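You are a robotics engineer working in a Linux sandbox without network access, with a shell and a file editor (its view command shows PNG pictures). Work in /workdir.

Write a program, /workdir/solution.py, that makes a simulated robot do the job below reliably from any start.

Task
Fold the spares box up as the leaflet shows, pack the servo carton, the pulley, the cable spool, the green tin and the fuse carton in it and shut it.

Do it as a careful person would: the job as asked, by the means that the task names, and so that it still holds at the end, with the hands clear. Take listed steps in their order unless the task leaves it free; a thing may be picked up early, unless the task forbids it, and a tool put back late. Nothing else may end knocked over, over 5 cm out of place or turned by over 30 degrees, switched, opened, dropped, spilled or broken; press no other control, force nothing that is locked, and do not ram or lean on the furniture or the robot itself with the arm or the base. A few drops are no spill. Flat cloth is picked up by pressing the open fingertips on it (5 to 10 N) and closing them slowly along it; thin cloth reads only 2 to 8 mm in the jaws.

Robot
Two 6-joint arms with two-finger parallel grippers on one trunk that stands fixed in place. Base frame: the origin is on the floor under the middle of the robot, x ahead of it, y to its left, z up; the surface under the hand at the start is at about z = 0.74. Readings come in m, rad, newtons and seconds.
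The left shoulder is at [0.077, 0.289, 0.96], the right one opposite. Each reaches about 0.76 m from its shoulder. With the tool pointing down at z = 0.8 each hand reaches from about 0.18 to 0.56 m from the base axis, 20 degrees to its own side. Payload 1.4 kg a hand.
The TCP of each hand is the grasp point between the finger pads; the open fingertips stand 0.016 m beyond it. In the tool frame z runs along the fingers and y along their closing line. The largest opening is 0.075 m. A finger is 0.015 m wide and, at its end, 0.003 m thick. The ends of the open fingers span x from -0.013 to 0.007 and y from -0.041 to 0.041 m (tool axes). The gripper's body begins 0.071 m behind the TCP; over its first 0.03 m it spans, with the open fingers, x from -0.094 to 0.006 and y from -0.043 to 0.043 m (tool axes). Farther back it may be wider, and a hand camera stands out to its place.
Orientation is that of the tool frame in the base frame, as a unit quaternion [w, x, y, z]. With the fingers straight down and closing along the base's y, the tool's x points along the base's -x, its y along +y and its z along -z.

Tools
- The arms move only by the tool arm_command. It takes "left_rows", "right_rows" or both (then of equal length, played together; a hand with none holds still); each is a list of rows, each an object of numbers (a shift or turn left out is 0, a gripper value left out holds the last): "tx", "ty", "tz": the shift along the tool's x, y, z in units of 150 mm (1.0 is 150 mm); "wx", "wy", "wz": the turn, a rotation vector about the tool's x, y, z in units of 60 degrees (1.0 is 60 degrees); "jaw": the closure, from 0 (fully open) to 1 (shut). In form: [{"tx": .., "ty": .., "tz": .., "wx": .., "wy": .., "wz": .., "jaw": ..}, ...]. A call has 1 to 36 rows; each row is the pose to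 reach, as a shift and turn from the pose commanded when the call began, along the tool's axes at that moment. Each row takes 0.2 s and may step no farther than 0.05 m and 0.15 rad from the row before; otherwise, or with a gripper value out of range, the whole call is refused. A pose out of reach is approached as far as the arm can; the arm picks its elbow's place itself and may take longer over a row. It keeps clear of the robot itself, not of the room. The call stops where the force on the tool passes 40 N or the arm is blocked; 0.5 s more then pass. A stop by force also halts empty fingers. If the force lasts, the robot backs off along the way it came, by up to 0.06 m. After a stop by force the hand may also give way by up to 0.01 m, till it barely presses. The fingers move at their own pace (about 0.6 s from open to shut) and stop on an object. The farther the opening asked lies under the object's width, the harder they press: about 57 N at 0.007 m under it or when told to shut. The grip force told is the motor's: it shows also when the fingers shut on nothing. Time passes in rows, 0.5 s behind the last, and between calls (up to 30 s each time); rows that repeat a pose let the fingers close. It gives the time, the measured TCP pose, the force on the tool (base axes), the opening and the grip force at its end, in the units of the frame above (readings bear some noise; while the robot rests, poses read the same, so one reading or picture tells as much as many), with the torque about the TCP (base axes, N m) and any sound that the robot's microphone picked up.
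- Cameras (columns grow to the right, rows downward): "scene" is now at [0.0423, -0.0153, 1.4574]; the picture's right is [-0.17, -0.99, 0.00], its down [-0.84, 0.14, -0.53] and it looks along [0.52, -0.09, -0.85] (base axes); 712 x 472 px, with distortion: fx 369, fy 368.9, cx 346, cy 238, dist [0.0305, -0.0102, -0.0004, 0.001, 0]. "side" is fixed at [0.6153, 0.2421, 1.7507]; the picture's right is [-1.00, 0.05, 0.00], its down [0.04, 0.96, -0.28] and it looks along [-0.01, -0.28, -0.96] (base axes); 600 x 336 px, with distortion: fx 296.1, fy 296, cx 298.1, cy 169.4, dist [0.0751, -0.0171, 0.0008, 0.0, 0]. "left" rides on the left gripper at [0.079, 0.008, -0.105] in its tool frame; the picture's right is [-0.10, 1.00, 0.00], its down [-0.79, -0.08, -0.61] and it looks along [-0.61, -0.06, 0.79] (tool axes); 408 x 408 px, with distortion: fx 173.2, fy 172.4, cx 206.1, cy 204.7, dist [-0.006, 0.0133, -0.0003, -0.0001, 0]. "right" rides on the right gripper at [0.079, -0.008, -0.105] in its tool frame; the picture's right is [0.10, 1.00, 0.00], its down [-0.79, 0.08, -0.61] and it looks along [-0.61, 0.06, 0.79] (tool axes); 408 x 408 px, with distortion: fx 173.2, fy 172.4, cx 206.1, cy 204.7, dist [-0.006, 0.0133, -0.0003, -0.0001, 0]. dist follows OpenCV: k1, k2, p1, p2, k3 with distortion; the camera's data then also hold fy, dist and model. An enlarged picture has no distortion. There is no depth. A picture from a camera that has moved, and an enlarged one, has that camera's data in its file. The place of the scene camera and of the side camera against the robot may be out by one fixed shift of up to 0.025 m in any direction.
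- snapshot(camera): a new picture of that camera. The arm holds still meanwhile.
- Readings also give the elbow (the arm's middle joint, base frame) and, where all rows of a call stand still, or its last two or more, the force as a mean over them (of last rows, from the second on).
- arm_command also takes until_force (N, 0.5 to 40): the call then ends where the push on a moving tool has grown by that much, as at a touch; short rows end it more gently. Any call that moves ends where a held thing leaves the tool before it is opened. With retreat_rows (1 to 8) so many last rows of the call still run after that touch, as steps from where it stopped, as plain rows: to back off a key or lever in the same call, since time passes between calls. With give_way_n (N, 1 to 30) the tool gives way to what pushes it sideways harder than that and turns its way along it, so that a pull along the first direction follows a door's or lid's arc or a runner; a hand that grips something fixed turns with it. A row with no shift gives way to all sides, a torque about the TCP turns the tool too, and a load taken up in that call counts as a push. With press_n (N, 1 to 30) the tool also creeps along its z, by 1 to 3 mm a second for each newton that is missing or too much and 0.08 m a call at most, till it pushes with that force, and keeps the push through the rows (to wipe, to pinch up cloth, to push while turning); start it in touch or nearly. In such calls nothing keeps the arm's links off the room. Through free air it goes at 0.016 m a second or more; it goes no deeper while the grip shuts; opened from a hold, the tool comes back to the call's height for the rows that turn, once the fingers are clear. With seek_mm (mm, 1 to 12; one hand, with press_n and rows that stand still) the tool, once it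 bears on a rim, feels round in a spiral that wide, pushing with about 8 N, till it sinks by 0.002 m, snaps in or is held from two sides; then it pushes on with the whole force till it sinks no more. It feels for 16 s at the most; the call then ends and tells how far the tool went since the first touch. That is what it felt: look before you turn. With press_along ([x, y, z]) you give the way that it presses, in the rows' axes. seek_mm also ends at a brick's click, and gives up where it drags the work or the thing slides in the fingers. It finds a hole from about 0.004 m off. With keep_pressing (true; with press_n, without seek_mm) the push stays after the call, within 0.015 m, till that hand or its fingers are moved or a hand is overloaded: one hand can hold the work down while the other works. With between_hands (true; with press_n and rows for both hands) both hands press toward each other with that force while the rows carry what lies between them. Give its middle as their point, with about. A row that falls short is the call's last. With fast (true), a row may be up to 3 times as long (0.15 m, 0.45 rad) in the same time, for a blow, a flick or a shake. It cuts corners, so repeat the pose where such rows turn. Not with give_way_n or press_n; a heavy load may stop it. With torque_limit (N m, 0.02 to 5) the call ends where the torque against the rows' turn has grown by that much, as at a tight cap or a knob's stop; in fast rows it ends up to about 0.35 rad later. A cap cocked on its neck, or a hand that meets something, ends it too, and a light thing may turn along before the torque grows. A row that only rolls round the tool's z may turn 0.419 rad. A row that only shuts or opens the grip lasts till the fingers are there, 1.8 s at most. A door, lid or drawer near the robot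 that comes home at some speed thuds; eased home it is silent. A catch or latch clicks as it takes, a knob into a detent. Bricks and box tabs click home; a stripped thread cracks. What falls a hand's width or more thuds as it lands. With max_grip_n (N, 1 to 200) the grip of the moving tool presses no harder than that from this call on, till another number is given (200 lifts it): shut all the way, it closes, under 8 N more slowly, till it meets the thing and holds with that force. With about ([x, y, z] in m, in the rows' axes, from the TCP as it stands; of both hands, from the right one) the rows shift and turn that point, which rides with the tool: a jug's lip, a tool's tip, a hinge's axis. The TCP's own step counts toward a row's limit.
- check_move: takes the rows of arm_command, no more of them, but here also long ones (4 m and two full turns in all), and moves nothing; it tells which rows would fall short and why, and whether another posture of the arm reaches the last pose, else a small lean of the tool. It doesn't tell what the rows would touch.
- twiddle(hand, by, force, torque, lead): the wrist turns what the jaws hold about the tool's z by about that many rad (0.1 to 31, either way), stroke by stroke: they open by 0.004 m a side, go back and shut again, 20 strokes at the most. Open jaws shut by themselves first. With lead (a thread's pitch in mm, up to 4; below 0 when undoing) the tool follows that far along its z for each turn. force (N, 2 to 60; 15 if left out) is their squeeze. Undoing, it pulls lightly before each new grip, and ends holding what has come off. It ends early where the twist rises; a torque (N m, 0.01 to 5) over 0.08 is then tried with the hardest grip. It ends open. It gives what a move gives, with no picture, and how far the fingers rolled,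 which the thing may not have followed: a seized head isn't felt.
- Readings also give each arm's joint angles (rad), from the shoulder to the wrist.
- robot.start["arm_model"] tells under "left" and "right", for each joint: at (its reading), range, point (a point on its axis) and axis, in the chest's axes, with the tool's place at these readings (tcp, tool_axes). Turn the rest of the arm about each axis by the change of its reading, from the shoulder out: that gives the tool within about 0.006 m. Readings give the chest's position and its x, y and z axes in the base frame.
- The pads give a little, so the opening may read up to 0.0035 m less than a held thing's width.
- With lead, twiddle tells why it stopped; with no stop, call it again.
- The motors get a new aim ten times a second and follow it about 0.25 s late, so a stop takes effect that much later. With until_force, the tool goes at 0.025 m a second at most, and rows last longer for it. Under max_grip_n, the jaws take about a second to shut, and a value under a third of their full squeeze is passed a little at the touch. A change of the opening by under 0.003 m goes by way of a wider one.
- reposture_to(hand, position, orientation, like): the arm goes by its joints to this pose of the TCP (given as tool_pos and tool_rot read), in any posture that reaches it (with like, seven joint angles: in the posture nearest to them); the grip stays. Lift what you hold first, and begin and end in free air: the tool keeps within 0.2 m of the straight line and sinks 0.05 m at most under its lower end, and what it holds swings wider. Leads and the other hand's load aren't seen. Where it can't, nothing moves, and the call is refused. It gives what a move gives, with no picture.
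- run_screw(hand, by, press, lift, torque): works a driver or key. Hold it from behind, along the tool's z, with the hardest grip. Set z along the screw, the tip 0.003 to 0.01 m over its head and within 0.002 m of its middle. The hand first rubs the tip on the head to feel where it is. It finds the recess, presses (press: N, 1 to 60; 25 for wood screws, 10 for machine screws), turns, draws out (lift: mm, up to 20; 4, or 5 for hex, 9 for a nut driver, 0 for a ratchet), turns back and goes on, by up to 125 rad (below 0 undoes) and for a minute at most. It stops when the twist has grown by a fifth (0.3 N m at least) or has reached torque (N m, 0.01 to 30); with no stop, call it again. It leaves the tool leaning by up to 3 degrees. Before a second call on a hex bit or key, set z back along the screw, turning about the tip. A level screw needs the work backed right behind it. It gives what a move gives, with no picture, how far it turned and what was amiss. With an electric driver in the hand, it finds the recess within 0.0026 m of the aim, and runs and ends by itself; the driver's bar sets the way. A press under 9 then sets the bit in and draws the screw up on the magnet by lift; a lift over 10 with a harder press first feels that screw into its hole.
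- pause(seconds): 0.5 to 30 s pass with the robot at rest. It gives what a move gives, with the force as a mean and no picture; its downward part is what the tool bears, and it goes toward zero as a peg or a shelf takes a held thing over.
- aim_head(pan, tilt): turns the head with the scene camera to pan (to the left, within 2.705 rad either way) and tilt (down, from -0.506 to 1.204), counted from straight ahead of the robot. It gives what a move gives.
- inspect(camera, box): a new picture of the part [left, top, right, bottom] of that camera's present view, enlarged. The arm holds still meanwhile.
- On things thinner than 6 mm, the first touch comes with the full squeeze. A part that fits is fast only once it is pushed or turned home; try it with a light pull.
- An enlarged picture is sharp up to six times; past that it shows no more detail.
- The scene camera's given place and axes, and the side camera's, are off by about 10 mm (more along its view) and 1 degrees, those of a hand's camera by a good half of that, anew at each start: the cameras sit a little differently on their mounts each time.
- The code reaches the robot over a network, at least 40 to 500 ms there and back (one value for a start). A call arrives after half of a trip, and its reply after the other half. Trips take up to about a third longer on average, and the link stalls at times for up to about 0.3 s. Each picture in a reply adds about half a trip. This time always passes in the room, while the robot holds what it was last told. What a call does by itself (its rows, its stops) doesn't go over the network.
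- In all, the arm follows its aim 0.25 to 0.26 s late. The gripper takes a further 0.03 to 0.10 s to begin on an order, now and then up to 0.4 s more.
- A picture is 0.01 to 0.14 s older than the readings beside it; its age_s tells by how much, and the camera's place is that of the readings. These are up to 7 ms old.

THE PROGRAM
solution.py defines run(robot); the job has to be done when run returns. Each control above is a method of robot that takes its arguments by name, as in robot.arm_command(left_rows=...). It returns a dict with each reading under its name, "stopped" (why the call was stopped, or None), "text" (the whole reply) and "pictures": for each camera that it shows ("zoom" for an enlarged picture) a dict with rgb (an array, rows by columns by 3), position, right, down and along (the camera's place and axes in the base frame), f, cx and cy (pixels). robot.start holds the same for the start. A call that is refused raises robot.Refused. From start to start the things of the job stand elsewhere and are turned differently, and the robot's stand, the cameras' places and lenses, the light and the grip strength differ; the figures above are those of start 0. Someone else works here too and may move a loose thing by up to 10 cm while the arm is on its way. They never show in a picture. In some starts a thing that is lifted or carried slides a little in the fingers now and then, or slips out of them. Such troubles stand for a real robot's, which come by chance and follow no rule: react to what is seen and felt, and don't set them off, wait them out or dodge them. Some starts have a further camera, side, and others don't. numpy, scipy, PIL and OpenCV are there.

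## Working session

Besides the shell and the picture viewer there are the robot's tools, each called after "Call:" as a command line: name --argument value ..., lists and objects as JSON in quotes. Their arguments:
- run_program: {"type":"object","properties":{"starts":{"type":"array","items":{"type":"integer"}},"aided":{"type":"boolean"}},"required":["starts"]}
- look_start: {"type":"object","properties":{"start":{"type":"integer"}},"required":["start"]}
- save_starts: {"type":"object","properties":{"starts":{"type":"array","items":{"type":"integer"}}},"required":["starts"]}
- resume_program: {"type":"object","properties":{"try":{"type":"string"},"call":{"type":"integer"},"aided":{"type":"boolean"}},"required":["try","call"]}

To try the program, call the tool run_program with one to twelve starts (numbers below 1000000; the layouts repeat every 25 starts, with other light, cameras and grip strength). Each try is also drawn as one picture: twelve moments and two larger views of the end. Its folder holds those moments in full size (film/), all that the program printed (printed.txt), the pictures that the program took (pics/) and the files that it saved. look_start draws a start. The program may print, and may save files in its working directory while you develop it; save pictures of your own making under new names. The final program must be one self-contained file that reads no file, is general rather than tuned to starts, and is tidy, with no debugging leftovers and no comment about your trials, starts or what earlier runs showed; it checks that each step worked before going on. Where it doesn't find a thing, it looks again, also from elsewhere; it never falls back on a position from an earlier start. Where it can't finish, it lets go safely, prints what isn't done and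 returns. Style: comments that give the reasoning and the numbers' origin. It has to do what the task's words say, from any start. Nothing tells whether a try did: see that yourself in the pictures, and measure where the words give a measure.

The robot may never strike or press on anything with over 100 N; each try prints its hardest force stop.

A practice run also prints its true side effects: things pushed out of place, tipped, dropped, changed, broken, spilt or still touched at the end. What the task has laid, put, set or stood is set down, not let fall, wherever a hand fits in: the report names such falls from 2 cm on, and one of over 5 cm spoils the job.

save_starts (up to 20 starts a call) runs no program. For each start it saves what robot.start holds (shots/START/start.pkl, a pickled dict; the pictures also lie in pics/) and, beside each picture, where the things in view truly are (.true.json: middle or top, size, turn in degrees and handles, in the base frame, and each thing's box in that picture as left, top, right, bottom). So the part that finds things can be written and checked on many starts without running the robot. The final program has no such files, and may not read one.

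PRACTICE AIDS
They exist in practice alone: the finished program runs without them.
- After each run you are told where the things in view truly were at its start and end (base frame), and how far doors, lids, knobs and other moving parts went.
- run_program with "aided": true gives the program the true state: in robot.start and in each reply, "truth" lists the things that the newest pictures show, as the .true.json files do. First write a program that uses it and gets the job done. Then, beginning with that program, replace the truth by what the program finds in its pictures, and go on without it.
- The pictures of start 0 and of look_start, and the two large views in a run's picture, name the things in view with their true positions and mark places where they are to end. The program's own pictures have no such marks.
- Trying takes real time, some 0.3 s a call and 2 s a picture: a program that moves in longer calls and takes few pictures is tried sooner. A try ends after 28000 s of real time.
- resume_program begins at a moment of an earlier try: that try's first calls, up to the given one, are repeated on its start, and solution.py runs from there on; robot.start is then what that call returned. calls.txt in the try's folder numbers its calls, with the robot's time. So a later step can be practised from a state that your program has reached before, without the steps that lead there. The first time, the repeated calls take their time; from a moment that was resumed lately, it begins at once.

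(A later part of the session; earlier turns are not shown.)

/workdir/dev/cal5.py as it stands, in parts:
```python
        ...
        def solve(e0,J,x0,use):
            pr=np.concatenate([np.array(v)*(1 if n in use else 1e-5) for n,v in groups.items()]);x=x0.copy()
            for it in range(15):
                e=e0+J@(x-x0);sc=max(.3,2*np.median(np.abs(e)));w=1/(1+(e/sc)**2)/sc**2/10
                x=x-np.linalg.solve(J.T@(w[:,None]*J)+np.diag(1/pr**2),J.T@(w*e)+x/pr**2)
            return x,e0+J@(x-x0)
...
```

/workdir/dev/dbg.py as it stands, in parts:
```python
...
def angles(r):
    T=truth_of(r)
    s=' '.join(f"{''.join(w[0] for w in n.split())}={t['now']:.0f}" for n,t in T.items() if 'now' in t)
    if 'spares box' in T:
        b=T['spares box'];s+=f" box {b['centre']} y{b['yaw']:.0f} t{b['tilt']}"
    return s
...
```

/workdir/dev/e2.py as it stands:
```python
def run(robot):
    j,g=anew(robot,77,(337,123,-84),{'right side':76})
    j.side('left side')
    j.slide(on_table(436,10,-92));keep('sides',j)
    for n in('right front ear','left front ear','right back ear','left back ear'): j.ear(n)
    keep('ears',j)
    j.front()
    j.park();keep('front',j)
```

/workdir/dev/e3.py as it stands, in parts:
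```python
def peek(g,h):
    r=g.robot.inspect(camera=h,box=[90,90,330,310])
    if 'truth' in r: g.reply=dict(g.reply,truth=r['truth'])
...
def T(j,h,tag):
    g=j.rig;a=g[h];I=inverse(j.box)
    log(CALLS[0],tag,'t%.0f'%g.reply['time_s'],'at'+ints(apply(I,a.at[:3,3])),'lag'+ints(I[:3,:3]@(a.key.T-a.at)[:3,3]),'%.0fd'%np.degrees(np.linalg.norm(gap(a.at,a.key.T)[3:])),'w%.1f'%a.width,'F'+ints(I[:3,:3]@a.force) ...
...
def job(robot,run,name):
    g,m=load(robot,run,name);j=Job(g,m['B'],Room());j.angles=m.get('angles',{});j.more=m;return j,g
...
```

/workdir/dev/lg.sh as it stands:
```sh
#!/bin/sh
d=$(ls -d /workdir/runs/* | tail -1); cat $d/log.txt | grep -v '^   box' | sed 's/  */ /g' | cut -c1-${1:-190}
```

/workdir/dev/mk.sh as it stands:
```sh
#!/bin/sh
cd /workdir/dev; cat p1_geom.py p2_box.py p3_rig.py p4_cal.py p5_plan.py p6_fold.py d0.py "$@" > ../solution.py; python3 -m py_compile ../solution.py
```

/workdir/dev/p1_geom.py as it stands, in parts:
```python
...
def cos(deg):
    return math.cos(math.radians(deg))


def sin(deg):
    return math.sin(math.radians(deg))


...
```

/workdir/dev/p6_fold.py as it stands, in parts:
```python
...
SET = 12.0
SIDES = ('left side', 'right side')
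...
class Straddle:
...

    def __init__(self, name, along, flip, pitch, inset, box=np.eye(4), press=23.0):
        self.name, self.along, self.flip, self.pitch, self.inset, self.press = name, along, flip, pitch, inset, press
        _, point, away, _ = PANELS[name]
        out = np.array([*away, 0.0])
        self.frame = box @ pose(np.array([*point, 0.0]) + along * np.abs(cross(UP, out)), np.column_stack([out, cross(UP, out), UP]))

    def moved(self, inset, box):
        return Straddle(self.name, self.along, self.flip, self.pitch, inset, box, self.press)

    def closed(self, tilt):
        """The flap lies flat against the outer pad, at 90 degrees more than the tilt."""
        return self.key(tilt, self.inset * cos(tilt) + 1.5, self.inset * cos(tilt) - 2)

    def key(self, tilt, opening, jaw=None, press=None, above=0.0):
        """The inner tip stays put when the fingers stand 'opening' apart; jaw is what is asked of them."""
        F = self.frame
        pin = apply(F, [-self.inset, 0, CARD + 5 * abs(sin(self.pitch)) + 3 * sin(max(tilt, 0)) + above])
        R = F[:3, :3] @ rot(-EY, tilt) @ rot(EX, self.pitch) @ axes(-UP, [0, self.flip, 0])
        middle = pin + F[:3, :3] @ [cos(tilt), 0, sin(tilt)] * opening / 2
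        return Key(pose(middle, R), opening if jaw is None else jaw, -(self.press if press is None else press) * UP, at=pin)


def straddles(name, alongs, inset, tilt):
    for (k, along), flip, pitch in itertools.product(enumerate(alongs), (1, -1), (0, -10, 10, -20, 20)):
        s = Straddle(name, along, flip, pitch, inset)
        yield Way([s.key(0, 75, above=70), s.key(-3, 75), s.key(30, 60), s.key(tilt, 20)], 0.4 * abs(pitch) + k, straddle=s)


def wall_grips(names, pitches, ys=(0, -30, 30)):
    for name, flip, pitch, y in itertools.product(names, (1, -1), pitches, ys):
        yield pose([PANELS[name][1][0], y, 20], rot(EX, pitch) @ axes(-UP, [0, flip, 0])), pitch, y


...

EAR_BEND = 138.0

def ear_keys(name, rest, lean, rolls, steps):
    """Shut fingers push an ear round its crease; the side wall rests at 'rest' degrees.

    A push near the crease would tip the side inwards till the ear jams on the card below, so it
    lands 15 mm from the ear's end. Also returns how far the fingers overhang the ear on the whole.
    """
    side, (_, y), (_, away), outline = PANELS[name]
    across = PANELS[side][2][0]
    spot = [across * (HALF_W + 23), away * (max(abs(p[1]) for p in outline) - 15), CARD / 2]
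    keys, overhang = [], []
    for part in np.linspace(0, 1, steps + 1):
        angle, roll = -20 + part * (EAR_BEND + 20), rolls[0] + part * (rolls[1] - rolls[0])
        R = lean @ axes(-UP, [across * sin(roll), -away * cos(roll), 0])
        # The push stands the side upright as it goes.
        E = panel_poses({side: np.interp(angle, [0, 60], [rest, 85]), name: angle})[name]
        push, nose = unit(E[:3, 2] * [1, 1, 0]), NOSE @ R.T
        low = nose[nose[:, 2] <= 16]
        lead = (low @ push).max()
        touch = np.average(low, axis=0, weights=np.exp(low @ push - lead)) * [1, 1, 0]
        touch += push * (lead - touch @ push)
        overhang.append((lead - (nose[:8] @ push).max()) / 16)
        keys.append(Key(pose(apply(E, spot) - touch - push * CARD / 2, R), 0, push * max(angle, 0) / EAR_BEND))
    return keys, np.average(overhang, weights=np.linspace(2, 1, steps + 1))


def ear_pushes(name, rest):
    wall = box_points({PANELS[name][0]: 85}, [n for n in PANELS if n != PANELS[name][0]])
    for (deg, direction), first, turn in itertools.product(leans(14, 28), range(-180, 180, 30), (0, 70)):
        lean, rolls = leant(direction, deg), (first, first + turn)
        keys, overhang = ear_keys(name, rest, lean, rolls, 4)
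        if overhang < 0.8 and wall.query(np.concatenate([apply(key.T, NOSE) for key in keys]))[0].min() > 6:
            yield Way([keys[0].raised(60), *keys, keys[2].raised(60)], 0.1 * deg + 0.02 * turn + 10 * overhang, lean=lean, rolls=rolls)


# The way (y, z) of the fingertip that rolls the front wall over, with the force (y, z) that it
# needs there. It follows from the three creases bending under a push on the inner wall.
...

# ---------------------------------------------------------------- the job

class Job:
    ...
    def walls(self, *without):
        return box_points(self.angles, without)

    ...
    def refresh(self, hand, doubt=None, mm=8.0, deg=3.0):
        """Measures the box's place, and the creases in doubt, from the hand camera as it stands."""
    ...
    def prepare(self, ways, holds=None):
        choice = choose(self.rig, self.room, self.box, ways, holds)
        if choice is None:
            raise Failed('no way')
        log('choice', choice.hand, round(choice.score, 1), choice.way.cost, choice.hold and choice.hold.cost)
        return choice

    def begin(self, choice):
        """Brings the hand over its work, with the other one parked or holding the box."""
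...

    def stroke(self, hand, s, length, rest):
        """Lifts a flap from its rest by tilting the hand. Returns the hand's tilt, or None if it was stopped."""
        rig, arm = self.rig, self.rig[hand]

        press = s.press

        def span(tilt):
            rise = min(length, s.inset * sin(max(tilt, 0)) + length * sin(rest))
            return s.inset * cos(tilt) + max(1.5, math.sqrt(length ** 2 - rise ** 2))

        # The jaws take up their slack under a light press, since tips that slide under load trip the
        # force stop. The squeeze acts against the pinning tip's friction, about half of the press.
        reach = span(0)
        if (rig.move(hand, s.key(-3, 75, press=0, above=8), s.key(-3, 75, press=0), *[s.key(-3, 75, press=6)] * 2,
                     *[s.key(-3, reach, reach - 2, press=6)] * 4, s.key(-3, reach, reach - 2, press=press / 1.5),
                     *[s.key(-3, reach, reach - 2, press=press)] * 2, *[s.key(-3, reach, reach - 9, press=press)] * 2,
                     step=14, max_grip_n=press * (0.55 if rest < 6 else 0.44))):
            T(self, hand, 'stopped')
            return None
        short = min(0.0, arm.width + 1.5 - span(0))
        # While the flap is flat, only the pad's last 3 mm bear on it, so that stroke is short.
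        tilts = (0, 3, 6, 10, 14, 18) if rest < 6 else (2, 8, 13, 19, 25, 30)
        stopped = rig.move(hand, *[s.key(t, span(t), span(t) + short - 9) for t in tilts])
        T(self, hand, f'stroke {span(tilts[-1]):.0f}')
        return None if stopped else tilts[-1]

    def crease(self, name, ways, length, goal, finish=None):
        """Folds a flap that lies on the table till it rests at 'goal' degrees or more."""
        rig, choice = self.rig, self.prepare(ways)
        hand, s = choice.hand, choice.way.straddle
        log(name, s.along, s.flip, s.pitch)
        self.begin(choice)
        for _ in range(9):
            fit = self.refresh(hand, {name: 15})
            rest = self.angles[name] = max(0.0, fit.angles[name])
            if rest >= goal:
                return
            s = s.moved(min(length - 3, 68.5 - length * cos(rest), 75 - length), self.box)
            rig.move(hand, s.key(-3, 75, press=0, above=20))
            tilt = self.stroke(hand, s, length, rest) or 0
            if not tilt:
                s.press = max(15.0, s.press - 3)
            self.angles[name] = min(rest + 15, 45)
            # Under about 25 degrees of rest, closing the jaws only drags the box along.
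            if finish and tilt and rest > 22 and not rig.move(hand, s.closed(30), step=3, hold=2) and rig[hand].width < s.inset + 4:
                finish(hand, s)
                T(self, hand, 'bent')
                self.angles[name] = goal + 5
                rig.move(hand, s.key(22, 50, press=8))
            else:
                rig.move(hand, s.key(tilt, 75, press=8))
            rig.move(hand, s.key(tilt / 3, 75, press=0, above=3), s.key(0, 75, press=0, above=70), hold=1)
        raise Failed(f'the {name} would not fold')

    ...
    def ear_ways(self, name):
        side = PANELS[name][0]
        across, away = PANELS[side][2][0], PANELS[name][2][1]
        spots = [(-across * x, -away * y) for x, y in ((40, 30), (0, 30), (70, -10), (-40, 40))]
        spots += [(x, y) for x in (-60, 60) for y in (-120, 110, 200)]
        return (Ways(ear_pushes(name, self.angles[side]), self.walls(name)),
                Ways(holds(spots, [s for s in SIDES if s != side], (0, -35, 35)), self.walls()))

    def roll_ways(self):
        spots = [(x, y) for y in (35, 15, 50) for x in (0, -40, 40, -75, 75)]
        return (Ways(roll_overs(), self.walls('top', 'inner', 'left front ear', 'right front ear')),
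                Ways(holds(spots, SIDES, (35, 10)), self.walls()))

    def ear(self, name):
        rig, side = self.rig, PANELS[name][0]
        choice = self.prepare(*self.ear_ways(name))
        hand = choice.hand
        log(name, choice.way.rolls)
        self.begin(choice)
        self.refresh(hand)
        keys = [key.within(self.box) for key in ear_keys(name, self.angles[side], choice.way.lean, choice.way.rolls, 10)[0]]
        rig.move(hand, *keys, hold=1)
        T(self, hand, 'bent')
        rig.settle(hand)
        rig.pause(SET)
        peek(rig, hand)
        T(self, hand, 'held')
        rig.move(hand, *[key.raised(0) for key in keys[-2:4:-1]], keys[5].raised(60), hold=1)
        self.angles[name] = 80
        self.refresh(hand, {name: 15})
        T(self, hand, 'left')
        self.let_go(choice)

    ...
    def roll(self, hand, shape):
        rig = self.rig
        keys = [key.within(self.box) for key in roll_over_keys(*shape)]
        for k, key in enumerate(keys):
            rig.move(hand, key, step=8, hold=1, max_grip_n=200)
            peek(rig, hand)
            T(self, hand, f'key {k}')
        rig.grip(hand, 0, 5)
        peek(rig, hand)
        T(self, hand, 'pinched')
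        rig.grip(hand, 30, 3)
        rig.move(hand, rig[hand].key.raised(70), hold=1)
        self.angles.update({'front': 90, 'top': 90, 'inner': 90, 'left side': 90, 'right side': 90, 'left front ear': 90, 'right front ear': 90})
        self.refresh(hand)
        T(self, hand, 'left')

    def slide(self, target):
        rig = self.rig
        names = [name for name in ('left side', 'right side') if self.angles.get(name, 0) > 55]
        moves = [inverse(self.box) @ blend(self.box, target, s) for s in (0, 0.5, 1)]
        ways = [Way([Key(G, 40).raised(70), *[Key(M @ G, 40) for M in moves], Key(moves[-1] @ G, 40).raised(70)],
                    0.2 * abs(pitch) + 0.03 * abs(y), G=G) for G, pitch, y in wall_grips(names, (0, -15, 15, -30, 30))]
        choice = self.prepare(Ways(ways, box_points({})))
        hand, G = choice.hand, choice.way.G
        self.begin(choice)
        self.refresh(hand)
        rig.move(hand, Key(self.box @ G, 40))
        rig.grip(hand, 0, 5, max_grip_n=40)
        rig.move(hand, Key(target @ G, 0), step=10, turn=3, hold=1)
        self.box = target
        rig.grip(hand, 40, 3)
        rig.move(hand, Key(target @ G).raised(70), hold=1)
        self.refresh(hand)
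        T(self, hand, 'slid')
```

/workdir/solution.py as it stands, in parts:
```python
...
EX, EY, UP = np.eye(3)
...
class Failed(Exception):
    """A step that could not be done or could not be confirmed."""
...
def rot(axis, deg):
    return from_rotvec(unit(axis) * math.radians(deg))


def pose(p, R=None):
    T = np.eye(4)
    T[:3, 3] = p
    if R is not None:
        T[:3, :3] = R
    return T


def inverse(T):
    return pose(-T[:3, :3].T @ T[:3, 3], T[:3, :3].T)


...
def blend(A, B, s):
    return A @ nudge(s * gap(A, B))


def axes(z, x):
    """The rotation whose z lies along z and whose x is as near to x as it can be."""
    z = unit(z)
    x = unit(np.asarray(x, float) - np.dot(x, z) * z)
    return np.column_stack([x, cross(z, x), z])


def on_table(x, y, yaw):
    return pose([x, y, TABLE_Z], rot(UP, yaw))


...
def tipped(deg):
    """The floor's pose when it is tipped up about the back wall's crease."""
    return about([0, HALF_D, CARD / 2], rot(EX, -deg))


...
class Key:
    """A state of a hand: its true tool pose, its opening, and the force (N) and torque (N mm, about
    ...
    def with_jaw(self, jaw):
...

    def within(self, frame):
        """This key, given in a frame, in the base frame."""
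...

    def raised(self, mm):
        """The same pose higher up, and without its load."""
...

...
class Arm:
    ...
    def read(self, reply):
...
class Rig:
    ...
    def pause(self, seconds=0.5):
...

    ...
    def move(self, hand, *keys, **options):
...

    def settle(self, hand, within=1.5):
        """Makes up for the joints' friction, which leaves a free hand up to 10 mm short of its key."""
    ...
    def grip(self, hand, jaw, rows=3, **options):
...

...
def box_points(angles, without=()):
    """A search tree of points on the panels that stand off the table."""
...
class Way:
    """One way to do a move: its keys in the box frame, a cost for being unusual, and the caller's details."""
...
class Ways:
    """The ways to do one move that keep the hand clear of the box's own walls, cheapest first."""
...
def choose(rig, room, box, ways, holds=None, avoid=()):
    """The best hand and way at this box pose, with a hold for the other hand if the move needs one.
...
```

Call:
resume_program --try "027_start16" --call 77 --aided true

```text
start 16: the program crashed; ended at 538 s after 156 calls; force stops 1, the hardest at 40 N; side effects: none; picture: runs/029_start16/film.png
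truly, at the start (base frame, m): spares box middle [0.343, 0.111, 0.741], turned -84.0 degrees; servo carton middle [0.406, 0.399, 0.757], turned 139.0 degrees; spares box inside top [0.345, 0.112, 0.743], turned -84.0 degrees; pulley middle [0.334, 0.469, 0.756], turned 139.0 degrees; cable spool middle [0.473, 0.474, 0.756], turned 139.0 degrees; green tin middle [0.412, 0.559, 0.756], turned 139.0 degrees; fuse carton middle [0.526, 0.551, 0.755], turned 139.0 degrees; spares box right front ear middle [0.257, -0.033, 0.741], turned to -0.0 degrees (shut 90.0, open 0.0); spares box front wall middle [0.244, 0.1, 0.741], turned to -0.0 degrees (shut 90.0, open 0.0); spares box wall top middle [0.219, 0.098, 0.741], turned to -0.0 degrees (shut 90.0, open 0.0); spares box inner wall middle [0.193, 0.095, 0.741], turned to -0.0 degrees (shut 90.0, open 0.0); spares box right side middle [0.358, -0.022, 0.741], turned to 0.0 degrees (shut 90.0, open 0.0); spares tray middle [0.432, 0.503, 0.746], turned 139.0 degrees; spares box left side middle [0.328, 0.245, 0.741], turned to 0.0 degrees (shut 90.0, open 0.0); spares box right back ear middle [0.456, -0.011, 0.741], turned to 0.0 degrees (shut 90.0, open 0.0); spares box back wall middle [0.442, 0.122, 0.741], turned to -0.0 degrees (shut 90.0, open 0.0)
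truly, at the end (base frame, m): spares box middle [0.443, 0.009, 0.742], turned -94.0 degrees; servo carton middle [0.406, 0.399, 0.757], turned 139.0 degrees; spares box inside top [0.445, 0.009, 0.743], turned -94.0 degrees; pulley middle [0.334, 0.469, 0.756], turned 139.0 degrees; cable spool middle [0.473, 0.474, 0.756], turned 139.0 degrees; green tin middle [0.412, 0.559, 0.756], turned 139.0 degrees; fuse carton middle [0.526, 0.551, 0.755], turned 139.0 degrees; spares box inner wall middle [0.293, 0.019, 0.742], turned to -0.3 degrees (shut 90.0, open 0.0); spares box wall top middle [0.318, 0.017, 0.742], turned to 0.4 degrees (shut 90.0, open 0.0); spares box front wall middle [0.344, 0.015, 0.742], turned to 0.0 degrees (shut 90.0, open 0.0); spares box right front ear middle [0.349, -0.078, 0.769], turned to 59.8 degrees (shut 90.0, open 0.0); spares box left front ear middle [0.364, 0.103, 0.768], turned to 66.0 degrees (shut 90.0, open 0.0); spares box right side middle [0.435, -0.108, 0.764], turned to 75.8 degrees (shut 90.0, open 0.0); spares box left side middle [0.451, 0.123, 0.764], turned to 81.6 degrees (shut 90.0, open 0.0); spares box right back ear middle [0.516, -0.089, 0.769], turned to 76.1 degrees (shut 90.0, open 0.0); spares box left back ear middle [0.527, 0.093, 0.767], turned to 79.5 degrees (shut 90.0, open 0.0)
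truly, parts that move: spares box right front ear turns from 90 (shut) to 0 (open) degrees: -0 at the start, -0 to 126.6 on the way, 59.8 at the end; spares box front wall turns from 90 (shut) to 0 (open) degrees: -0 at the start, -0.1 to 0.4 on the way, 0 at the end; spares box wall top turns from 90 (shut) to 0 (open) degrees: -0 at the start, -0 to 14.2 on the way, 0.4 at the end; spares box inner wall turns from 90 (shut) to 0 (open) degrees: -0 at the start, -0.5 to 13.4 on the way, -0.3 at the end; spares box right side turns from 90 (shut) to 0 (open) degrees: 0 at the start, 0 to 92.5 on the way, 75.8 at the end; spares box left side turns from 90 (shut) to 0 (open) degrees: 0 at the start, 0 to 137.1 on the way, 81.6 at the end; spares box right back ear turns from 90 (shut) to 0 (open) degrees: 0 at the start, 0 to 137.7 on the way, 76.1 at the end; spares box back wall turns from 90 (shut) to 0 (open) degrees: -0 at the start, -0.1 to 0.4 on the way, -0.1 at the end
Traceback (most recent call last):
  File "solution.py", line 1429, in run
    j.front()
    ~~~~~~~^^
  File "solution.py", line 1301, in front
    self.crease('top', Ways(straddles('top', (0, -25, 25, -92, 92), 19, 30), self.walls()), 50.4, 24)
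    ~~~~~~~~~~~^^^^^^^^^^^^^^^^^^^^^^^^^^^^^^^^^^^^^^^^^^^^^^^^^^^^^^^^^^^^^^^^^^^^^^^^^^^^^^^^^^^^^^
  File "solution.py", line 1257, in crease
    raise Failed(f'the {name} would not fold')
<run_path>.Failed: the top would not fold
```

```bash
/workdir/dev/lg.sh
```

```text
choice left 10.1 0.0 None
left side 0 1 0
 fit left 666 0.99 rs73(1) ls-1(1)
84 stopped t147 at(-123 -1 6) lag(0 0 0) 0d w68.8 F(0 1 27) box (345 133 741 -85 0) stopped in row 12 (left hand): the force on the tool passed its limit 
 fit left 622 0.99 rs73(1) ls-1(1)
90 stroke 67 t161 at(-123 3 14) lag(3 -3 0) 1d w63.0 F(-1 -1 23) ls=31 box (344 136 741 -85 0) 
 fit left 630 1.0 rs73(1) ls7(1)
96 stroke 62 t176 at(-117 3 18) lag(3 -3 2) 1d w54.9 F(0 -1 19) ls=53 box (344 138 741 -85 0) 
 fit left 608 0.99 rs73(1) ls21(1)
102 stroke 57 t191 at(-112 3 17) lag(2 -3 1) 1d w50.3 F(1 0 20) ls=74 
 fit left 595 0.99 rs73(1) ls33(1)
108 stroke 48 t206 at(-105 3 15) lag(2 -3 1) 1d w44.6 F(2 -1 20) ls=93 rs=75 box (344 140 741 -86 0) 
111 bent t222 at(-93 2 10) lag(4 -2 3) 1d w16.4 F(-1 -0 20) ls=137 lbe=-6 lfe=-6 
 fit left 536 0.98 rs73(1) ls80(0)
choice left 25.0 0.0 None
 fit left 628 0.9 rs73(1) ls80(0)
 fit left 645 1.0 rs73(1) ls80(0)
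123 slid t242 at(-110 1 86) lag(1 1 4) 0d w40.1 F(0 2 -1) ls=82 lbe=-1 lfe=-1 box (441 13 742 -92 0) 
saved sides after call 123
choice right 19.8 3.6004312521819166 0.6
right front ear (-120, -120)
 fit right 493 0.99 rs74(0)
129 bent t261 at(68 -77 26) lag(-10 32 1) 6d w0.2 F(2 -7 6) rfe=113 rs=92 box (444 14 741 -91 0) 
134 held t276 at(54 -9 27) lag(5 -35 0) 7d w0.2 F(1 -1 0) rfe=69 rs=76 box (451 18 741 -87 0) 
 fit right 509 0.99 rs75(1) ls79(1)
136 left t279 at(62 -84 86) lag(8 -35 2) 7d w0.2 F(0 -1 -1) rfe=60 
choice left 20.8 3.6000152267573426 0.6
left front ear (-120, -120)
 fit left 482 0.98 ls80(0)
143 bent t304 at(-69 -77 26) lag(11 33 1) 7d w0.3 F(-1 -4 3) lfe=105 ls=92 box (455 16 741 -89 0) 
148 held t319 at(-68 -55 25) lag(9 11 2) 3d w0.3 F(-4 -9 11) lfe=113 box (465 11 741 -94 0) 
 fit left 489 0.95 ls79(0)
150 left t322 at(-65 -89 84) lag(-3 -36 4) 6d w0.3 F(-0 -0 -0) lfe=66 ls=78 
choice right 20.2 3.341879325464582 1.08
right back ear (-30, -30)
 fit right 466 0.97 rs73(1)
157 bent t346 at(82 60 27) lag(-3 -3 -0) 1d w0.2 F(-0 2 2) rbe=138 rs=89 
162 held t362 at(78 56 26) lag(1 1 1) 0d w0.2 F(-0 1 1) rbe=132 rs=81 
 fit right 648 0.99 rs76(1) ls76(1) rbe70(1)
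164 left t364 at(77 97 77) lag(4 2 10) 0d w0.2 F(-0 -0 -0) rbe=77 rs=76 
choice left 19.2 5.762970774762385 0.0
left back ear (0, 0)
 fit left 404 1.0 rs76(1) rbe76(1)
171 bent t387 at(-75 63 26) lag(4 -5 1) 1d w0.3 F(1 5 -0) lbe=134 ls=91 
174 held t401 at(-71 56 26) lag(0 2 1) 0d w0.3 F(0 2 0) ls=89 
 fit left 585 0.98 rs76(1) ls81(0) rbe76(0) lbe67(9)
176 left t404 at(-78 98 83) lag(-5 7 5) 2d w0.3 F(-1 -5 -1) lbe=80 ls=82 
saved ears after call 177
choice right 19.0 6.0 None
top 25 1 -10
 fit right 540 0.85 rs75(1) ls83(1) lbe78(1) t1(1)
183 stroke 67 t429 at(26 -139 13) lag(-1 3 3) 1d w62.3 F(-1 -1 23) iw=13 wt=14 box (462 11 742 -94 0) 
 fit right 533 0.84 ls83(1) lbe78(1) t1(1)
189 stroke 67 t445 at(27 -140 13) lag(-2 4 2) 1d w62.0 F(-0 -1 22) box (460 10 742 -94 0) 
 fit right 533 0.84 ls83(1) lbe78(1) t1(1)
195 stroke 67 t460 at(26 -140 13) lag(-1 4 2) 1d w61.6 F(-1 -1 22) box (458 10 742 -94 0) 
 fit right 544 0.88 ls83(1) lbe78(1) t1(1)
201 stroke 67 t471 at(27 -140 13) lag(-2 4 2) 1d w61.4 F(-0 -1 22) box (455 10 742 -94 0) 
 fit right 518 0.86 ls83(1) lbe78(1) t1(1)
207 stroke 67 t482 at(27 -140 13) lag(-2 4 2) 1d w61.5 F(-1 -1 22) box (452 10 742 -94 0) 
 fit right 538 0.85 ls83(1) lbe78(1) t1(1)
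213 stroke 67 t493 at(26 -139 13) lag(-1 4 2) 1d w61.1 F(-0 -3 21) box (450 9 742 -94 0) 
 fit right 536 0.87 ls83(1) lbe78(1) t1(1)
219 stroke 67 t504 at(27 -140 13) lag(-2 5 2) 1d w60.4 F(-1 -3 20) box (447 9 742 -94 0) 
 fit right 528 0.83 ls83(1) lbe77(1) t1(1)
225 stroke 67 t519 at(28 -140 13) lag(-3 4 2) 1d w61.9 F(-1 -2 23) box (445 9 742 -94 0) 
 fit right 533 0.86 ls83(1) lbe77(1) t1(1)
231 stroke 67 t534 at(26 -138 13) lag(-1 3 2) 1d w62.0 F(-1 -1 23) box (443 9 742 -94 0) 
```

```bash
cd /workdir/dev; cat > sim2.py <<'E'
import numpy as np
# planar quasi-static model of the front roll-over. y inward, z up
Ls=np.array([45.1,6.8,46.0]);k=4.3*57.3 # N mm/rad
def pts(th):
    a=np.cumsum(th);d=np.c_[-np.cos(a),np.sin(a)];return np.vstack([[-76.5,1.5],[-76.5,1.5]+np.cumsum(d*Ls[:,None],0)]),d
def sim(path,mu,rest,verbose=False,mu_pad=1.0):
    th=np.radians([0,rest/2,rest/2]);tp=th.copy();hand=np.array(path[0][:2],float);out=[];ft={}
    K=np.array([.3,.6])
    for seg,(a,b) in enumerate(zip(path,path[1:])):
        a,b=np.array(a,float),np.array(b,float);N=2500
        for s in np.minimum(1,np.arange(N)/(N*.8)):
            y,z,fy,fz,lean,jaw=a+s*(b-a);c,sn=np.cos(np.radians(lean)),np.sin(np.radians(lean))
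            up=np.array([-sn,c]);inn=np.array([c,sn]) # finger axis (up), closing line inward
            P,d=pts(th);tau=-k*(th-tp);F=K*([y,z]-hand)+[fy,fz]
            tau[0]-=max(0,th[0]-np.radians(94))*600;tau[1]-=max(0,th[1]-np.radians(100))*3000
            tau[2]-=max(0,th[1]+th[2]-np.radians(181))*3000
            ot=hand-inn*(jaw+3)
            faces=[(hand+inn*1.5,up*.95+inn*.3,mu),(hand-inn*1.5,up,mu_pad),(ot+inn*1.5,up,mu_pad)]
            C=[]
            for i in range(3): # tips against panels
                for n_,t in enumerate((hand,ot)):
                    u=np.clip((t-P[i])@d[i],0,Ls[i]);q=P[i]+u*d[i];v=t-q;D=np.hypot(*v)
                    if D<3:C.append((('t',i,n_),i,q,-v/D,3-D,max(mu,.8)))
            for i in range(3): # panel corners against faces
                for n_,(o,e,m) in enumerate(faces):
                    e=e/np.hypot(*e);u=(P[i+1]-o)@e;v=P[i+1]-o-u*e;D=np.hypot(*v)
                    if 0<u<68 and D<1.5:C.append((('c',i,n_),i,P[i+1],v/D,1.5-D,m))
            new={};Js=[]
            for key,i,q,n,pen,m in C:
                t=np.array([-n[1],n[0]]);fn=8*pen;f=np.clip(ft.get(key,0),-m*fn,m*fn);f2=fn*n+f*t
                J=np.array([[(q-P[j])[1],-(q-P[j])[0]] if j<=i else [0,0] for j in range(3)]);tau+=J@f2;F-=f2;new[key]=f;Js.append((key,J,t))
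            dth=tau/3e5*np.array([1,1,1]);dh=F/30
            dth=np.linalg.solve(Hs(P),tau)
            for key,J,t in Js:new[key]-=4*((J.T@dth-dh)@t)
            ft=new;th=np.maximum(th+dth,0);hand=hand+dh;tp=np.maximum(tp,.5*th-np.radians(7))
        out.append(np.degrees(th).round())
        if verbose:print(seg+1,b,'hand',hand.round(),'ang',out[-1],'edge',pts(th)[0][3].round(),'F',(K*(b[:2]-hand)+b[2:4]).round(1))
    return out
def Hs(P):
    H=np.eye(3)*3000
    for i in range(3):
        J=np.array([[(P[i+1]-P[j])[1],-(P[i+1]-P[j])[0]] if j<=i else [0,0] for j in range(3)]);H+=J@J.T*30
    return H
if __name__=='__main__':
    path=[(-184,6,0,0,20,48),(-168,8,2,0,20,48),(-152,26,2,.5,20,48),(-127,44,2,0,15,48),(-102,60,2.5,0,10,48),(-76,67,3,-1,10,48),(-53,62,2,-3,10,48),(-50,53,0,-4,7,48),(-51,40,-2,-4,3,40),(-58,30,-4,-2,0,30),(-66,24,-5,0,0,22)]
    for mu,rest in((.4,20),(1,14)):print(mu,rest);sim(path,mu,rest,True)
E
time python3 sim2.py
```

```text
0.4 20
1 [-168.    8.    2.    0.   20.   48.] hand [-169.    9.] ang [ 0. 16. 16.] edge [-167.   28.] F [ 2.2 -0.7]
2 [-152.    26.     2.     0.5   20.    48. ] hand [-153.   28.] ang [ 7. 26. 25.] edge [-151.   50.] F [ 2.4 -0.8]
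3 [-127.   44.    2.    0.   15.   48.] hand [-128.   46.] ang [21. 35. 32.] edge [-124.   69.] F [ 2.3 -1. ]
4 [-102.    60.     2.5    0.    10.    48. ] hand [-105.   63.] ang [47. 32. 27.] edge [-96.  86.] F [ 3.4 -1.8]
5 [-76.  67.   3.  -1.  10.  48.] hand [-77.  69.] ang [72. 32. 26.] edge [-59.  86.] F [ 3.2 -1.9]
6 [-53.  62.   2.  -3.  10.  48.] hand [-56.  63.] ang [89. 37. 29.] edge [-31.  71.] F [ 2.9 -3.4]
7 [-50.  53.   0.  -4.   7.  48.] hand [-56.  55.] ang [86. 52. 36.] edge [-29.  56.] F [ 1.8 -5.5]
8 [-51.  40.  -2.  -4.   3.  40.] hand [-62.  46.] ang [77. 71. 48.] edge [-37.  37.] F [ 1.3 -7.7]
9 [-58.  30.  -4.  -2.   0.  30.] hand [-78.  41.] ang [56. 81. 57.] edge [-52.  33.] F [ 2.  -8.5]
10 [-66.  24.  -5.   0.   0.  22.] hand [-91.  37.] ang [35. 80. 60.] edge [-65.  37.] F [ 2.6 -7.8]
1 14
1 [-168.    8.    2.    0.   20.   48.] hand [-171.    9.] ang [ 0. 14. 14.] edge [-169.   25.] F [ 2.8 -0.7]
2 [-152.    26.     2.     0.5   20.    48. ] hand [-156.   29.] ang [ 4. 25. 25.] edge [-154.   45.] F [ 3.2 -1.6]
3 [-127.   44.    2.    0.   15.   48.] hand [-129.   47.] ang [13. 39. 37.] edge [-125.   63.] F [ 2.5 -1.8]
4 [-102.    60.     2.5    0.    10.    48. ] hand [-104.   64.] ang [38. 40. 35.] edge [-95.  78.] F [ 3.1 -2.2]
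5 [-76.  67.   3.  -1.  10.  48.] hand [-75.  69.] ang [64. 41. 34.] edge [-60.  79.] F [ 2.8 -2.3]
6 [-53.  62.   2.  -3.  10.  48.] hand [-55.  62.] ang [80. 46. 35.] edge [-36.  66.] F [ 2.5 -3.2]
7 [-50.  53.   0.  -4.   7.  48.] hand [-56.  54.] ang [76. 58. 43.] edge [-37.  52.] F [ 1.8 -4.6]
8 [-51.  40.  -2.  -4.   3.  40.] hand [-63.  44.] ang [67. 72. 54.] edge [-44.  37.] F [ 1.5 -6.1]
9 [-58.  30.  -4.  -2.   0.  30.] hand [-76.  38.] ang [48. 80. 63.] edge [-57.  32.] F [ 1.4 -6.6]
10 [-66.  24.  -5.   0.   0.  22.] hand [-87.  34.] ang [37. 79. 70.] edge [-64.  30.] F [ 1.4 -6.2]
real	0m50.658s
user	0m46.344s
sys	0m0.101s
```

```bash
cd /workdir/dev; cat > s3.py <<'E'
from sim2 import *
import sys
path=[(-184,6,0,0,20,46),(-168,8,2,0,20,46),(-152,26,2,.5,20,46),(-127,44,2,0,15,46),(-102,60,3,-1,10,46),(-74,66,3,-2,5,46),(-50,60,3,-3,0,46),(-44,50,3,-6,-5,46),(-44,38,2,-8,-10,46),(-47,30,0,-8,-10,32),(-56,22,0,-6,-5,20),(-66,18,0,-2,0,8)]
mu,rest,dy,dz=map(float,sys.argv[1:])
sim([(p[0]+dy,p[1]+dz*(i>1),*p[2:]) for i,p in enumerate(path)],mu,rest,True)
E
python3 s3.py .4 20 0 0 > o1 & python3 s3.py 1 14 3 3 >o2; wait; tail -7 o1; tail -7 o2
```

```text
5 [-74.  66.   3.  -2.   5.  46.] hand [-75.  67.] ang [72. 35. 28.] edge [-55.  83.] F [ 3.3 -2.7]
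6 [-50.  60.   3.  -3.   0.  46.] hand [-50.  61.] ang [95. 37. 28.] edge [-25.  67.] F [ 3.  -3.3]
7 [-44.  50.   3.  -6.  -5.  46.] hand [-43.  49.] ang [100.  53.  33.] edge [-17.  44.] F [ 2.8 -5.6]
8 [-44.  38.   2.  -8. -10.  46.] hand [-40.  36.] ang [98. 68. 47.] edge [-25.  23.] F [ 0.8 -6.6]
9 [-47.  30.   0.  -8. -10.  32.] hand [-47.  29.] ang [89. 74. 61.] edge [-38.  16.] F [ 0.1 -7.2]
10 [-56.  22.   0.  -6.  -5.  20.] hand [-62.  25.] ang [77. 84. 75.] edge [-54.  10.] F [ 1.9 -8.1]
11 [-66.  18.   0.  -2.   0.   8.] hand [-74.  22.] ang [74. 91. 90.] edge [-70.   2.] F [ 2.3 -4.5]
5 [-71.  69.   3.  -2.   5.  46.] hand [-71.  69.] ang [72. 38. 30.] edge [-54.  81.] F [ 3.  -2.2]
6 [-47.  63.   3.  -3.   0.  46.] hand [-47.  62.] ang [94. 38. 29.] edge [-26.  67.] F [ 2.9 -2.6]
7 [-41.  53.   3.  -6.  -5.  46.] hand [-40.  51.] ang [98. 51. 34.] edge [-18.  47.] F [ 2.7 -4.5]
8 [-41.  41.   2.  -8. -10.  46.] hand [-40.  39.] ang [100.  65.  43.] edge [-22.  27.] F [ 1.8 -6.8]
9 [-44.  33.   0.  -8. -10.  32.] hand [-46.  34.] ang [97. 76. 49.] edge [-30.  17.] F [ 0.5 -8.3]
10 [-53.  25.   0.  -6.  -5.  20.] hand [-55.  32.] ang [92. 76. 69.] edge [-43.  10.] F [  0.7 -10.1]
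11 [-63.  21.   0.  -2.   0.   8.] hand [-76.  28.] ang [71. 89. 90.] edge [-69.   3.] F [ 3.9 -6.2]
```

```bash
cd /workdir/dev; python3 - <<'E'
s=open('p6_fold.py').read()
def rep(a,b,n=1):
    global s
    assert a in s,a
    s=s.replace(a,b)
def block(a,b,t):
    global s
    i=s.index(a);k=s.index(b,i);s=s[:i]+t+s[k:]
rep("press=23.0):","press=20.0):")
rep("EAR_BEND = 138.0","EAR_BEND = 142.0")
rep("    return keys, np.average(overhang, weights=np.linspace(2, 1, steps + 1))","    return keys, max(overhang[0] / 2.5, overhang[1] / 1.6, *overhang[2:])")
rep("range(-180, 180, 30), (0, 70)):","range(-140, 121, 20), (0, 45, 90)):")
rep("if overhang < 0.8 and","if overhang < 0.38 and")
rep("0.1 * deg + 0.02 * turn + 10 * overhang","0.1 * deg + 0.02 * turn + 15 * overhang")
block("# The way (y, z) of the fingertip","# ---------------------------------------------------------------- the job",'''# The way of the fingertip that rolls the front wall over: y, z, the force (y, z) needed there, the
# hand's outward lean and its opening. It follows from a model of three creases bending in series.
# The tip keeps pushing inwards until the outer finger is low enough to catch the front wall.
ROLL_OVER = [(-186, 6, 0, 0, 20, 46), (-168, 8, 2, 0, 20, 46), (-152, 25, 2, 0.5, 20, 46), (-127, 43, 2, 0, 15, 46),
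             (-102, 59, 3, -1, 10, 46), (-74, 65, 3, -2, 5, 46), (-50, 60, 3, -3, 0, 46), (-44, 50, 3, -6, -5, 46),
             (-44, 38, 2, -8, -10, 46), (-47, 30, 0, -8, -10, 32), (-55, 22, 0, -6, -5, 20), (-64, 18, 1, -2, 0, 10)]


def roll_over_keys(x, flip, share, pitch):
    keys = []
    for y, z, fy, fz, lean, jaw in ROLL_OVER:
        R = rot(EX, share * lean) @ rot(EY, pitch) @ axes(-UP, [flip, 0, 0])
        tip = np.array([x, y, z + 5 * abs(sin(pitch))])
        keys.append(Key(pose(tip - R[:, 1] * np.sign(R[1, 1]) * (jaw / 2 + 1.5), R), jaw, [0, fy, fz], at=tip))
    return keys + [Key(pose([x, -73.1, 20], R), 9)]


def roll_overs():
    for x, flip, share, pitch in itertools.product((0, -35, 35, -65, 65), (1, -1), (1, 0.6), (0, -12, 12, -24, 24)):
        keys = roll_over_keys(x, flip, share, pitch)
        yield Way([keys[0].raised(60), keys[0], keys[4], keys[8], keys[-1], keys[-1].raised(70)],
                  0.03 * abs(x) + 12 * (1 - share) + 0.2 * abs(pitch), shape=(x, flip, share, pitch))


def tipping(G, deg):
    """The key for a grip G on a side wall when the floor is tipped so far; the table takes the back crease's moment."""
    return Key(tipped(deg) @ G, 0, -UP * deg / 18, at=np.array([G[0, 3], 121.7, 0]))


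def tips(turns, pitches):
    """Ways to grip a side wall with the floor at the first of these angles, and to take it through the rest."""
    for G, pitch, y in wall_grips(SIDES, pitches):
        keys = [tipping(G, deg).with_jaw(30) for deg in turns]
        yield Way([keys[0].raised(70), *keys, keys[-1].raised(70)], 0.05 * abs(pitch - max(turns) / 2) + 0.03 * abs(y), G=G)


''')
rep('''    def key(self, tilt, opening''','''    def over(self, angle):
        """The outer tip, where it lay at a tilt of 49 degrees, presses the flap on to this angle."""
        r = self.inset * sin(49)
        x, z = self.inset + r * cos(angle) + 3 * sin(angle), r * sin(angle) - 1.5 * cos(angle) - 1.5
        return self.key(math.degrees(math.atan2(z, x)), math.hypot(x, z) - 3, math.hypot(x, z) - 6)

    def key(self, tilt, opening''')
rep("def stroke(self, hand, s, length, rest):","def stroke(self, hand, s, length, rest, tilts):")
block("        # While the flap is flat, only","        stopped = rig.move","")
rep("def crease(self, name, ways, length, goal, finish=None):","def crease(self, name, ways, length, goal, finish=None):")
block("            fit = self.refresh(hand, {name: 15})\n            rest","            if rest >= goal",'''            creases = {name: 15, 'inner': 10} if name == 'top' else {name: 15}
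            fit = self.refresh(hand, creases)
            self.angles.update({k: max(0.0, fit.angles[k]) for k in creases})
            rest = self.angles[name] + 0.87 * self.angles['inner'] if name == 'top' else self.angles[name]
''')
rep("s.moved(min(length - 3, 68.5 - length * cos(rest), 75 - length), self.box)","s.moved(min(68.5 - length * cos(rest), 75 - length), self.box)")
rep("            tilt = self.stroke(hand, s, length, rest) or 0\n","""            # While the flap is flat, only the pad's last 3 mm bear on it, so that stroke is short. The
            # wall top shares its bend with the inner wall, and needs a long one to keep any of it.
            tilts = (0, 3, 6, 10, 14, 18) if rest < 6 else (2, 8, 13, 19, 25, 30)
            tilt = self.stroke(hand, s, length, rest, tilts if finish else (*tilts, tilts[-1] / 2 + 18, 37)) or 0
            if tilt and not finish:
                rig.pause(SET)
                T(self, hand, 'held')
""")
rep("self.angles[name] = min(rest + 15, 45)","self.angles[name] = min(rest + 15, 45) if finish else self.angles[name] + 5")
rep("19, 30), self.walls()), 50.4, 24)","19, 37), self.walls()), 50.4, 15)")
rep("        rig.move(hand, *keys, hold=1)\n        T(self, hand, 'bent')\n        rig.settle(hand)\n","        rig.move(hand, *keys, hold=1)\n        T(self, hand, 'bent')\n        if rig[hand].lag > 18:\n            raise Failed('jam')\n        rig.settle(hand, 2.5)\n")
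rep("        peek(rig, hand)\n        T(self, hand, 'held')\n        rig.move(hand, *[key.raised(0) for key in keys[-2","        T(self, hand, 'held')\n        rig.move(hand, *[key.raised(0) for key in keys[-2")
rep("            rig.move(hand, key, step=8, hold=1, max_grip_n=200)\n            peek(rig, hand)\n","            rig.move(hand, key, step=8, hold=1, max_grip_n=200)\n            if k == 0:\n                rig.settle(hand)\n            if k % 2 == 0:\n                peek(rig, hand)\n")
block("    def slide(self, target):","        choice = self.prepare(Ways(ways",'''    def tip(self, turns, pitches):
        rig, choice = self.rig, self.prepare(Ways(tips(turns, pitches), box_points({})))
        hand, G = choice.hand, choice.way.G
        self.begin(choice)
        fit = self.refresh(hand)
        start = fit.angles.get('floor', 0) if fit else turns[0]
        rig.move(hand, tipping(G, start).raised(0).with_jaw(30).within(self.box), hold=1)
        rig.settle(hand, 2.5)
        rig.grip(hand, 0, 5, max_grip_n=200)
        for deg in turns[1:]:
            rig.move(hand, *[tipping(G, a).within(self.box) for a in np.linspace(start, deg, 9)[1:]], turn=5, hold=1)
            T(self, hand, f'tipped {deg}')
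            start = deg
            if deg == max(turns):
                rig.pause(SET)
        key = rig[hand].key.raised(0)
        rig.move(hand, key, *[key.with_jaw(30)] * 3, key.raised(70).with_jaw(30), hold=1)
        return hand

    def back(self):
        hand = self.tip((0, 40, 80, 42), (25, 35, 45, 55))
        self.angles['floor'] = 42
        fit = self.refresh(hand, {'floor': 10})
        if fit:
            self.angles['floor'] = fit.angles['floor']
        T(self, hand, 'left')

    def lay_down(self):
        rest = self.angles['floor']
        hand = self.tip((rest, 0), (0, 15, 30, 45))
        self.angles.update({'floor': 0, 'back': rest})
        fit = self.refresh(hand, {'back': 10, 'lid': 6})
        if fit:
            self.angles.update({k: fit.angles[k] for k in ('back', 'lid')})
        T(self, hand, 'left')

    def tuck_ways(self, name):
        return Ways(straddles(name, (0, -40, 40) if name == 'flap' else (205, 220, 190), 32, 49), self.walls(name))

    def tuck(self, name):
        def finish(hand, s):
            self.rig.move(hand, *[s.closed(t) for t in (38, 44, 49)], hold=1)
            T(self, hand, 'closed')
            self.rig.move(hand, *[s.over(a) for a in (145, 153, 161, 168, 174)], hold=1, step=3, turn=4, max_grip_n=14)
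            self.rig.pause(SET)
            peek(self.rig, hand)
            T(self, hand, 'over')
            self.rig.move(hand, s.over(155), s.over(140))

        self.crease(name, self.tuck_ways(name), 35.2 if name == 'flap' else 36.2, 90, finish)

    def slide(self, target):
        rig = self.rig
        names = [name for name in SIDES if self.angles.get(name, 0) > 55]
        moves = [inverse(self.box) @ blend(self.box, target, s) for s in (0, 0.5, 1)]
        tip = self.angles.get('floor', 0)
        ways = []
        for G, pitch, y in wall_grips(names, tip + np.array([0, -15, 15, -30, 30])):
            G = tipped(tip) @ G
            ways.append(Way([Key(G, 30).raised(70), *[Key(M @ G, 30) for M in moves], Key(moves[-1] @ G, 30).raised(70)],
                            0.2 * abs(pitch - tip) + 0.03 * abs(y), G=G))
''')
s=s.replace("Key(self.box @ G, 40))","Key(self.box @ G, 30))").replace("rig.grip(hand, 40, 3)","rig.grip(hand, 30, 3)")
open('p6_fold.py','w').write(s)
E
./mk.sh e3.py e2.py
cat > t7.py <<'E'
exec(open('/workdir/solution.py').read())
import time
log=print
class R: start={};Refused=Exception
j,g=job(R,25,'sides')
M={}
j.angles={'right side':79,'left side':79}
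for name in('right front ear','left front ear','right back ear','left back ear'):
    M[name]=j.ear_ways(name);j.angles[name]=80
M['top']=(Ways(straddles('top', (0, -25, 25, -92, 92), 19, 37), j.walls()),None)
M['roll']=j.roll_ways()
j.angles={k:90 for k in('front','top','inner',*j.angles)}
M['tip']=(Ways(tips((0, 40, 80, 42), (25, 35, 45, 55)), box_points({})),None)
j.angles['floor']=42
for n in('left wing','right wing','flap'):M[n]=(j.tuck_ways(n),None)
M['down']=(Ways(tips((42,0), (0,15,30,45)), box_points({})),None)
print({k:len(v[0].ways) for k,v in M.items()})
for b in ((385,0,-95),(420,0,-95),(440,10,-92),(420,-40,-100),(400,-80,-110),(400,-100,-135),(350,-170,-135),(300,-200,-135),(400,-190,-90),(420,-190,-120),(380,-170,-160),(340,-20,-100),(280,0,-90),(220,-50,-95),(240,-20,-110),(260,-100,-135),(340,0,-130)):
  o=[]
  for k,v in M.items():
    c=choose(g,j.room,on_table(*b),*v);o.append(''.join(w[0] for w in k.split())+':'+('-' if c is None else f"{c.hand[0]}{c.score:.0f}{'w' if c.hold and c.hold.keys[1].jaw else ''}"))
  print(b,*o)
E
time python3 t7.py
```

```text
{'right front ear': 169, 'left front ear': 169, 'right back ear': 167, 'left back ear': 168, 'top': 22, 'roll': 100, 'tip': 42, 'left wing': 29, 'right wing': 29, 'flap': 30, 'down': 48}
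(385, 0, -95) rfe:r16 lfe:l18 rbe:r21 lbe:l18 t:r-2 r:- t:- lw:- rw:- f:- d:l24
(420, 0, -95) rfe:r18 lfe:l19 rbe:r18 lbe:l17 t:r15 r:- t:- lw:- rw:- f:- d:l24
(440, 10, -92) rfe:r18 lfe:l19 rbe:r16 lbe:l16 t:r16 r:- t:- lw:- rw:- f:- d:l24
(420, -40, -100) rfe:r18 lfe:l19 rbe:r21 lbe:- t:r18 r:- t:- lw:- rw:- f:- d:r24
(400, -80, -110) rfe:r15 lfe:l19 rbe:r21 lbe:r8 t:r17 r:- t:- lw:- rw:- f:- d:r25
(400, -100, -135) rfe:- lfe:l18 rbe:r21 lbe:r13 t:r22 r:l10 t:r25 lw:- rw:- f:r10 d:r25
(350, -170, -135) rfe:- lfe:l19 rbe:r21 lbe:r18 t:r7 r:l-3 t:- lw:r10 rw:r9 f:r15 d:r24
(300, -200, -135) rfe:- lfe:l2 rbe:r20 lbe:r13 t:- r:- t:r11 lw:r15 rw:r13 f:r15 d:r25
(400, -190, -90) rfe:r16 lfe:l3 rbe:r20 lbe:- t:r22 r:- t:- lw:- rw:r-2 f:- d:r24
(420, -190, -120) rfe:r15 lfe:l19 rbe:r21 lbe:r12 t:r22 r:l8 t:- lw:- rw:- f:- d:r25
(380, -170, -160) rfe:- lfe:l18 rbe:r20 lbe:r19 t:r22 r:- t:r24 lw:r15 rw:r1 f:r15 d:r25
(340, -20, -100) rfe:- lfe:l1 rbe:r21 lbe:l20 t:- r:- t:- lw:- rw:- f:r2 d:r24
(280, 0, -90) rfe:- lfe:- rbe:r20 lbe:l20 t:- r:- t:- lw:- rw:- f:r9 d:-
(220, -50, -95) rfe:- lfe:- rbe:r18 lbe:l18 t:- r:- t:- lw:r13 rw:r9 f:r16 d:-
(240, -20, -110) rfe:- lfe:- rbe:r19 lbe:l18 t:- r:- t:- lw:r11 rw:r-2 f:r16 d:-
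(260, -100, -135) rfe:- lfe:l-0 rbe:r19 lbe:l15 t:- r:- t:r17 lw:r16 rw:r14 f:r16 d:r25
(340, 0, -130) rfe:- lfe:l18 rbe:r21 lbe:l16 t:- r:- t:- lw:- rw:- f:r13 d:l24
real	0m41.936s
user	0m35.818s
sys	0m2.553s
```

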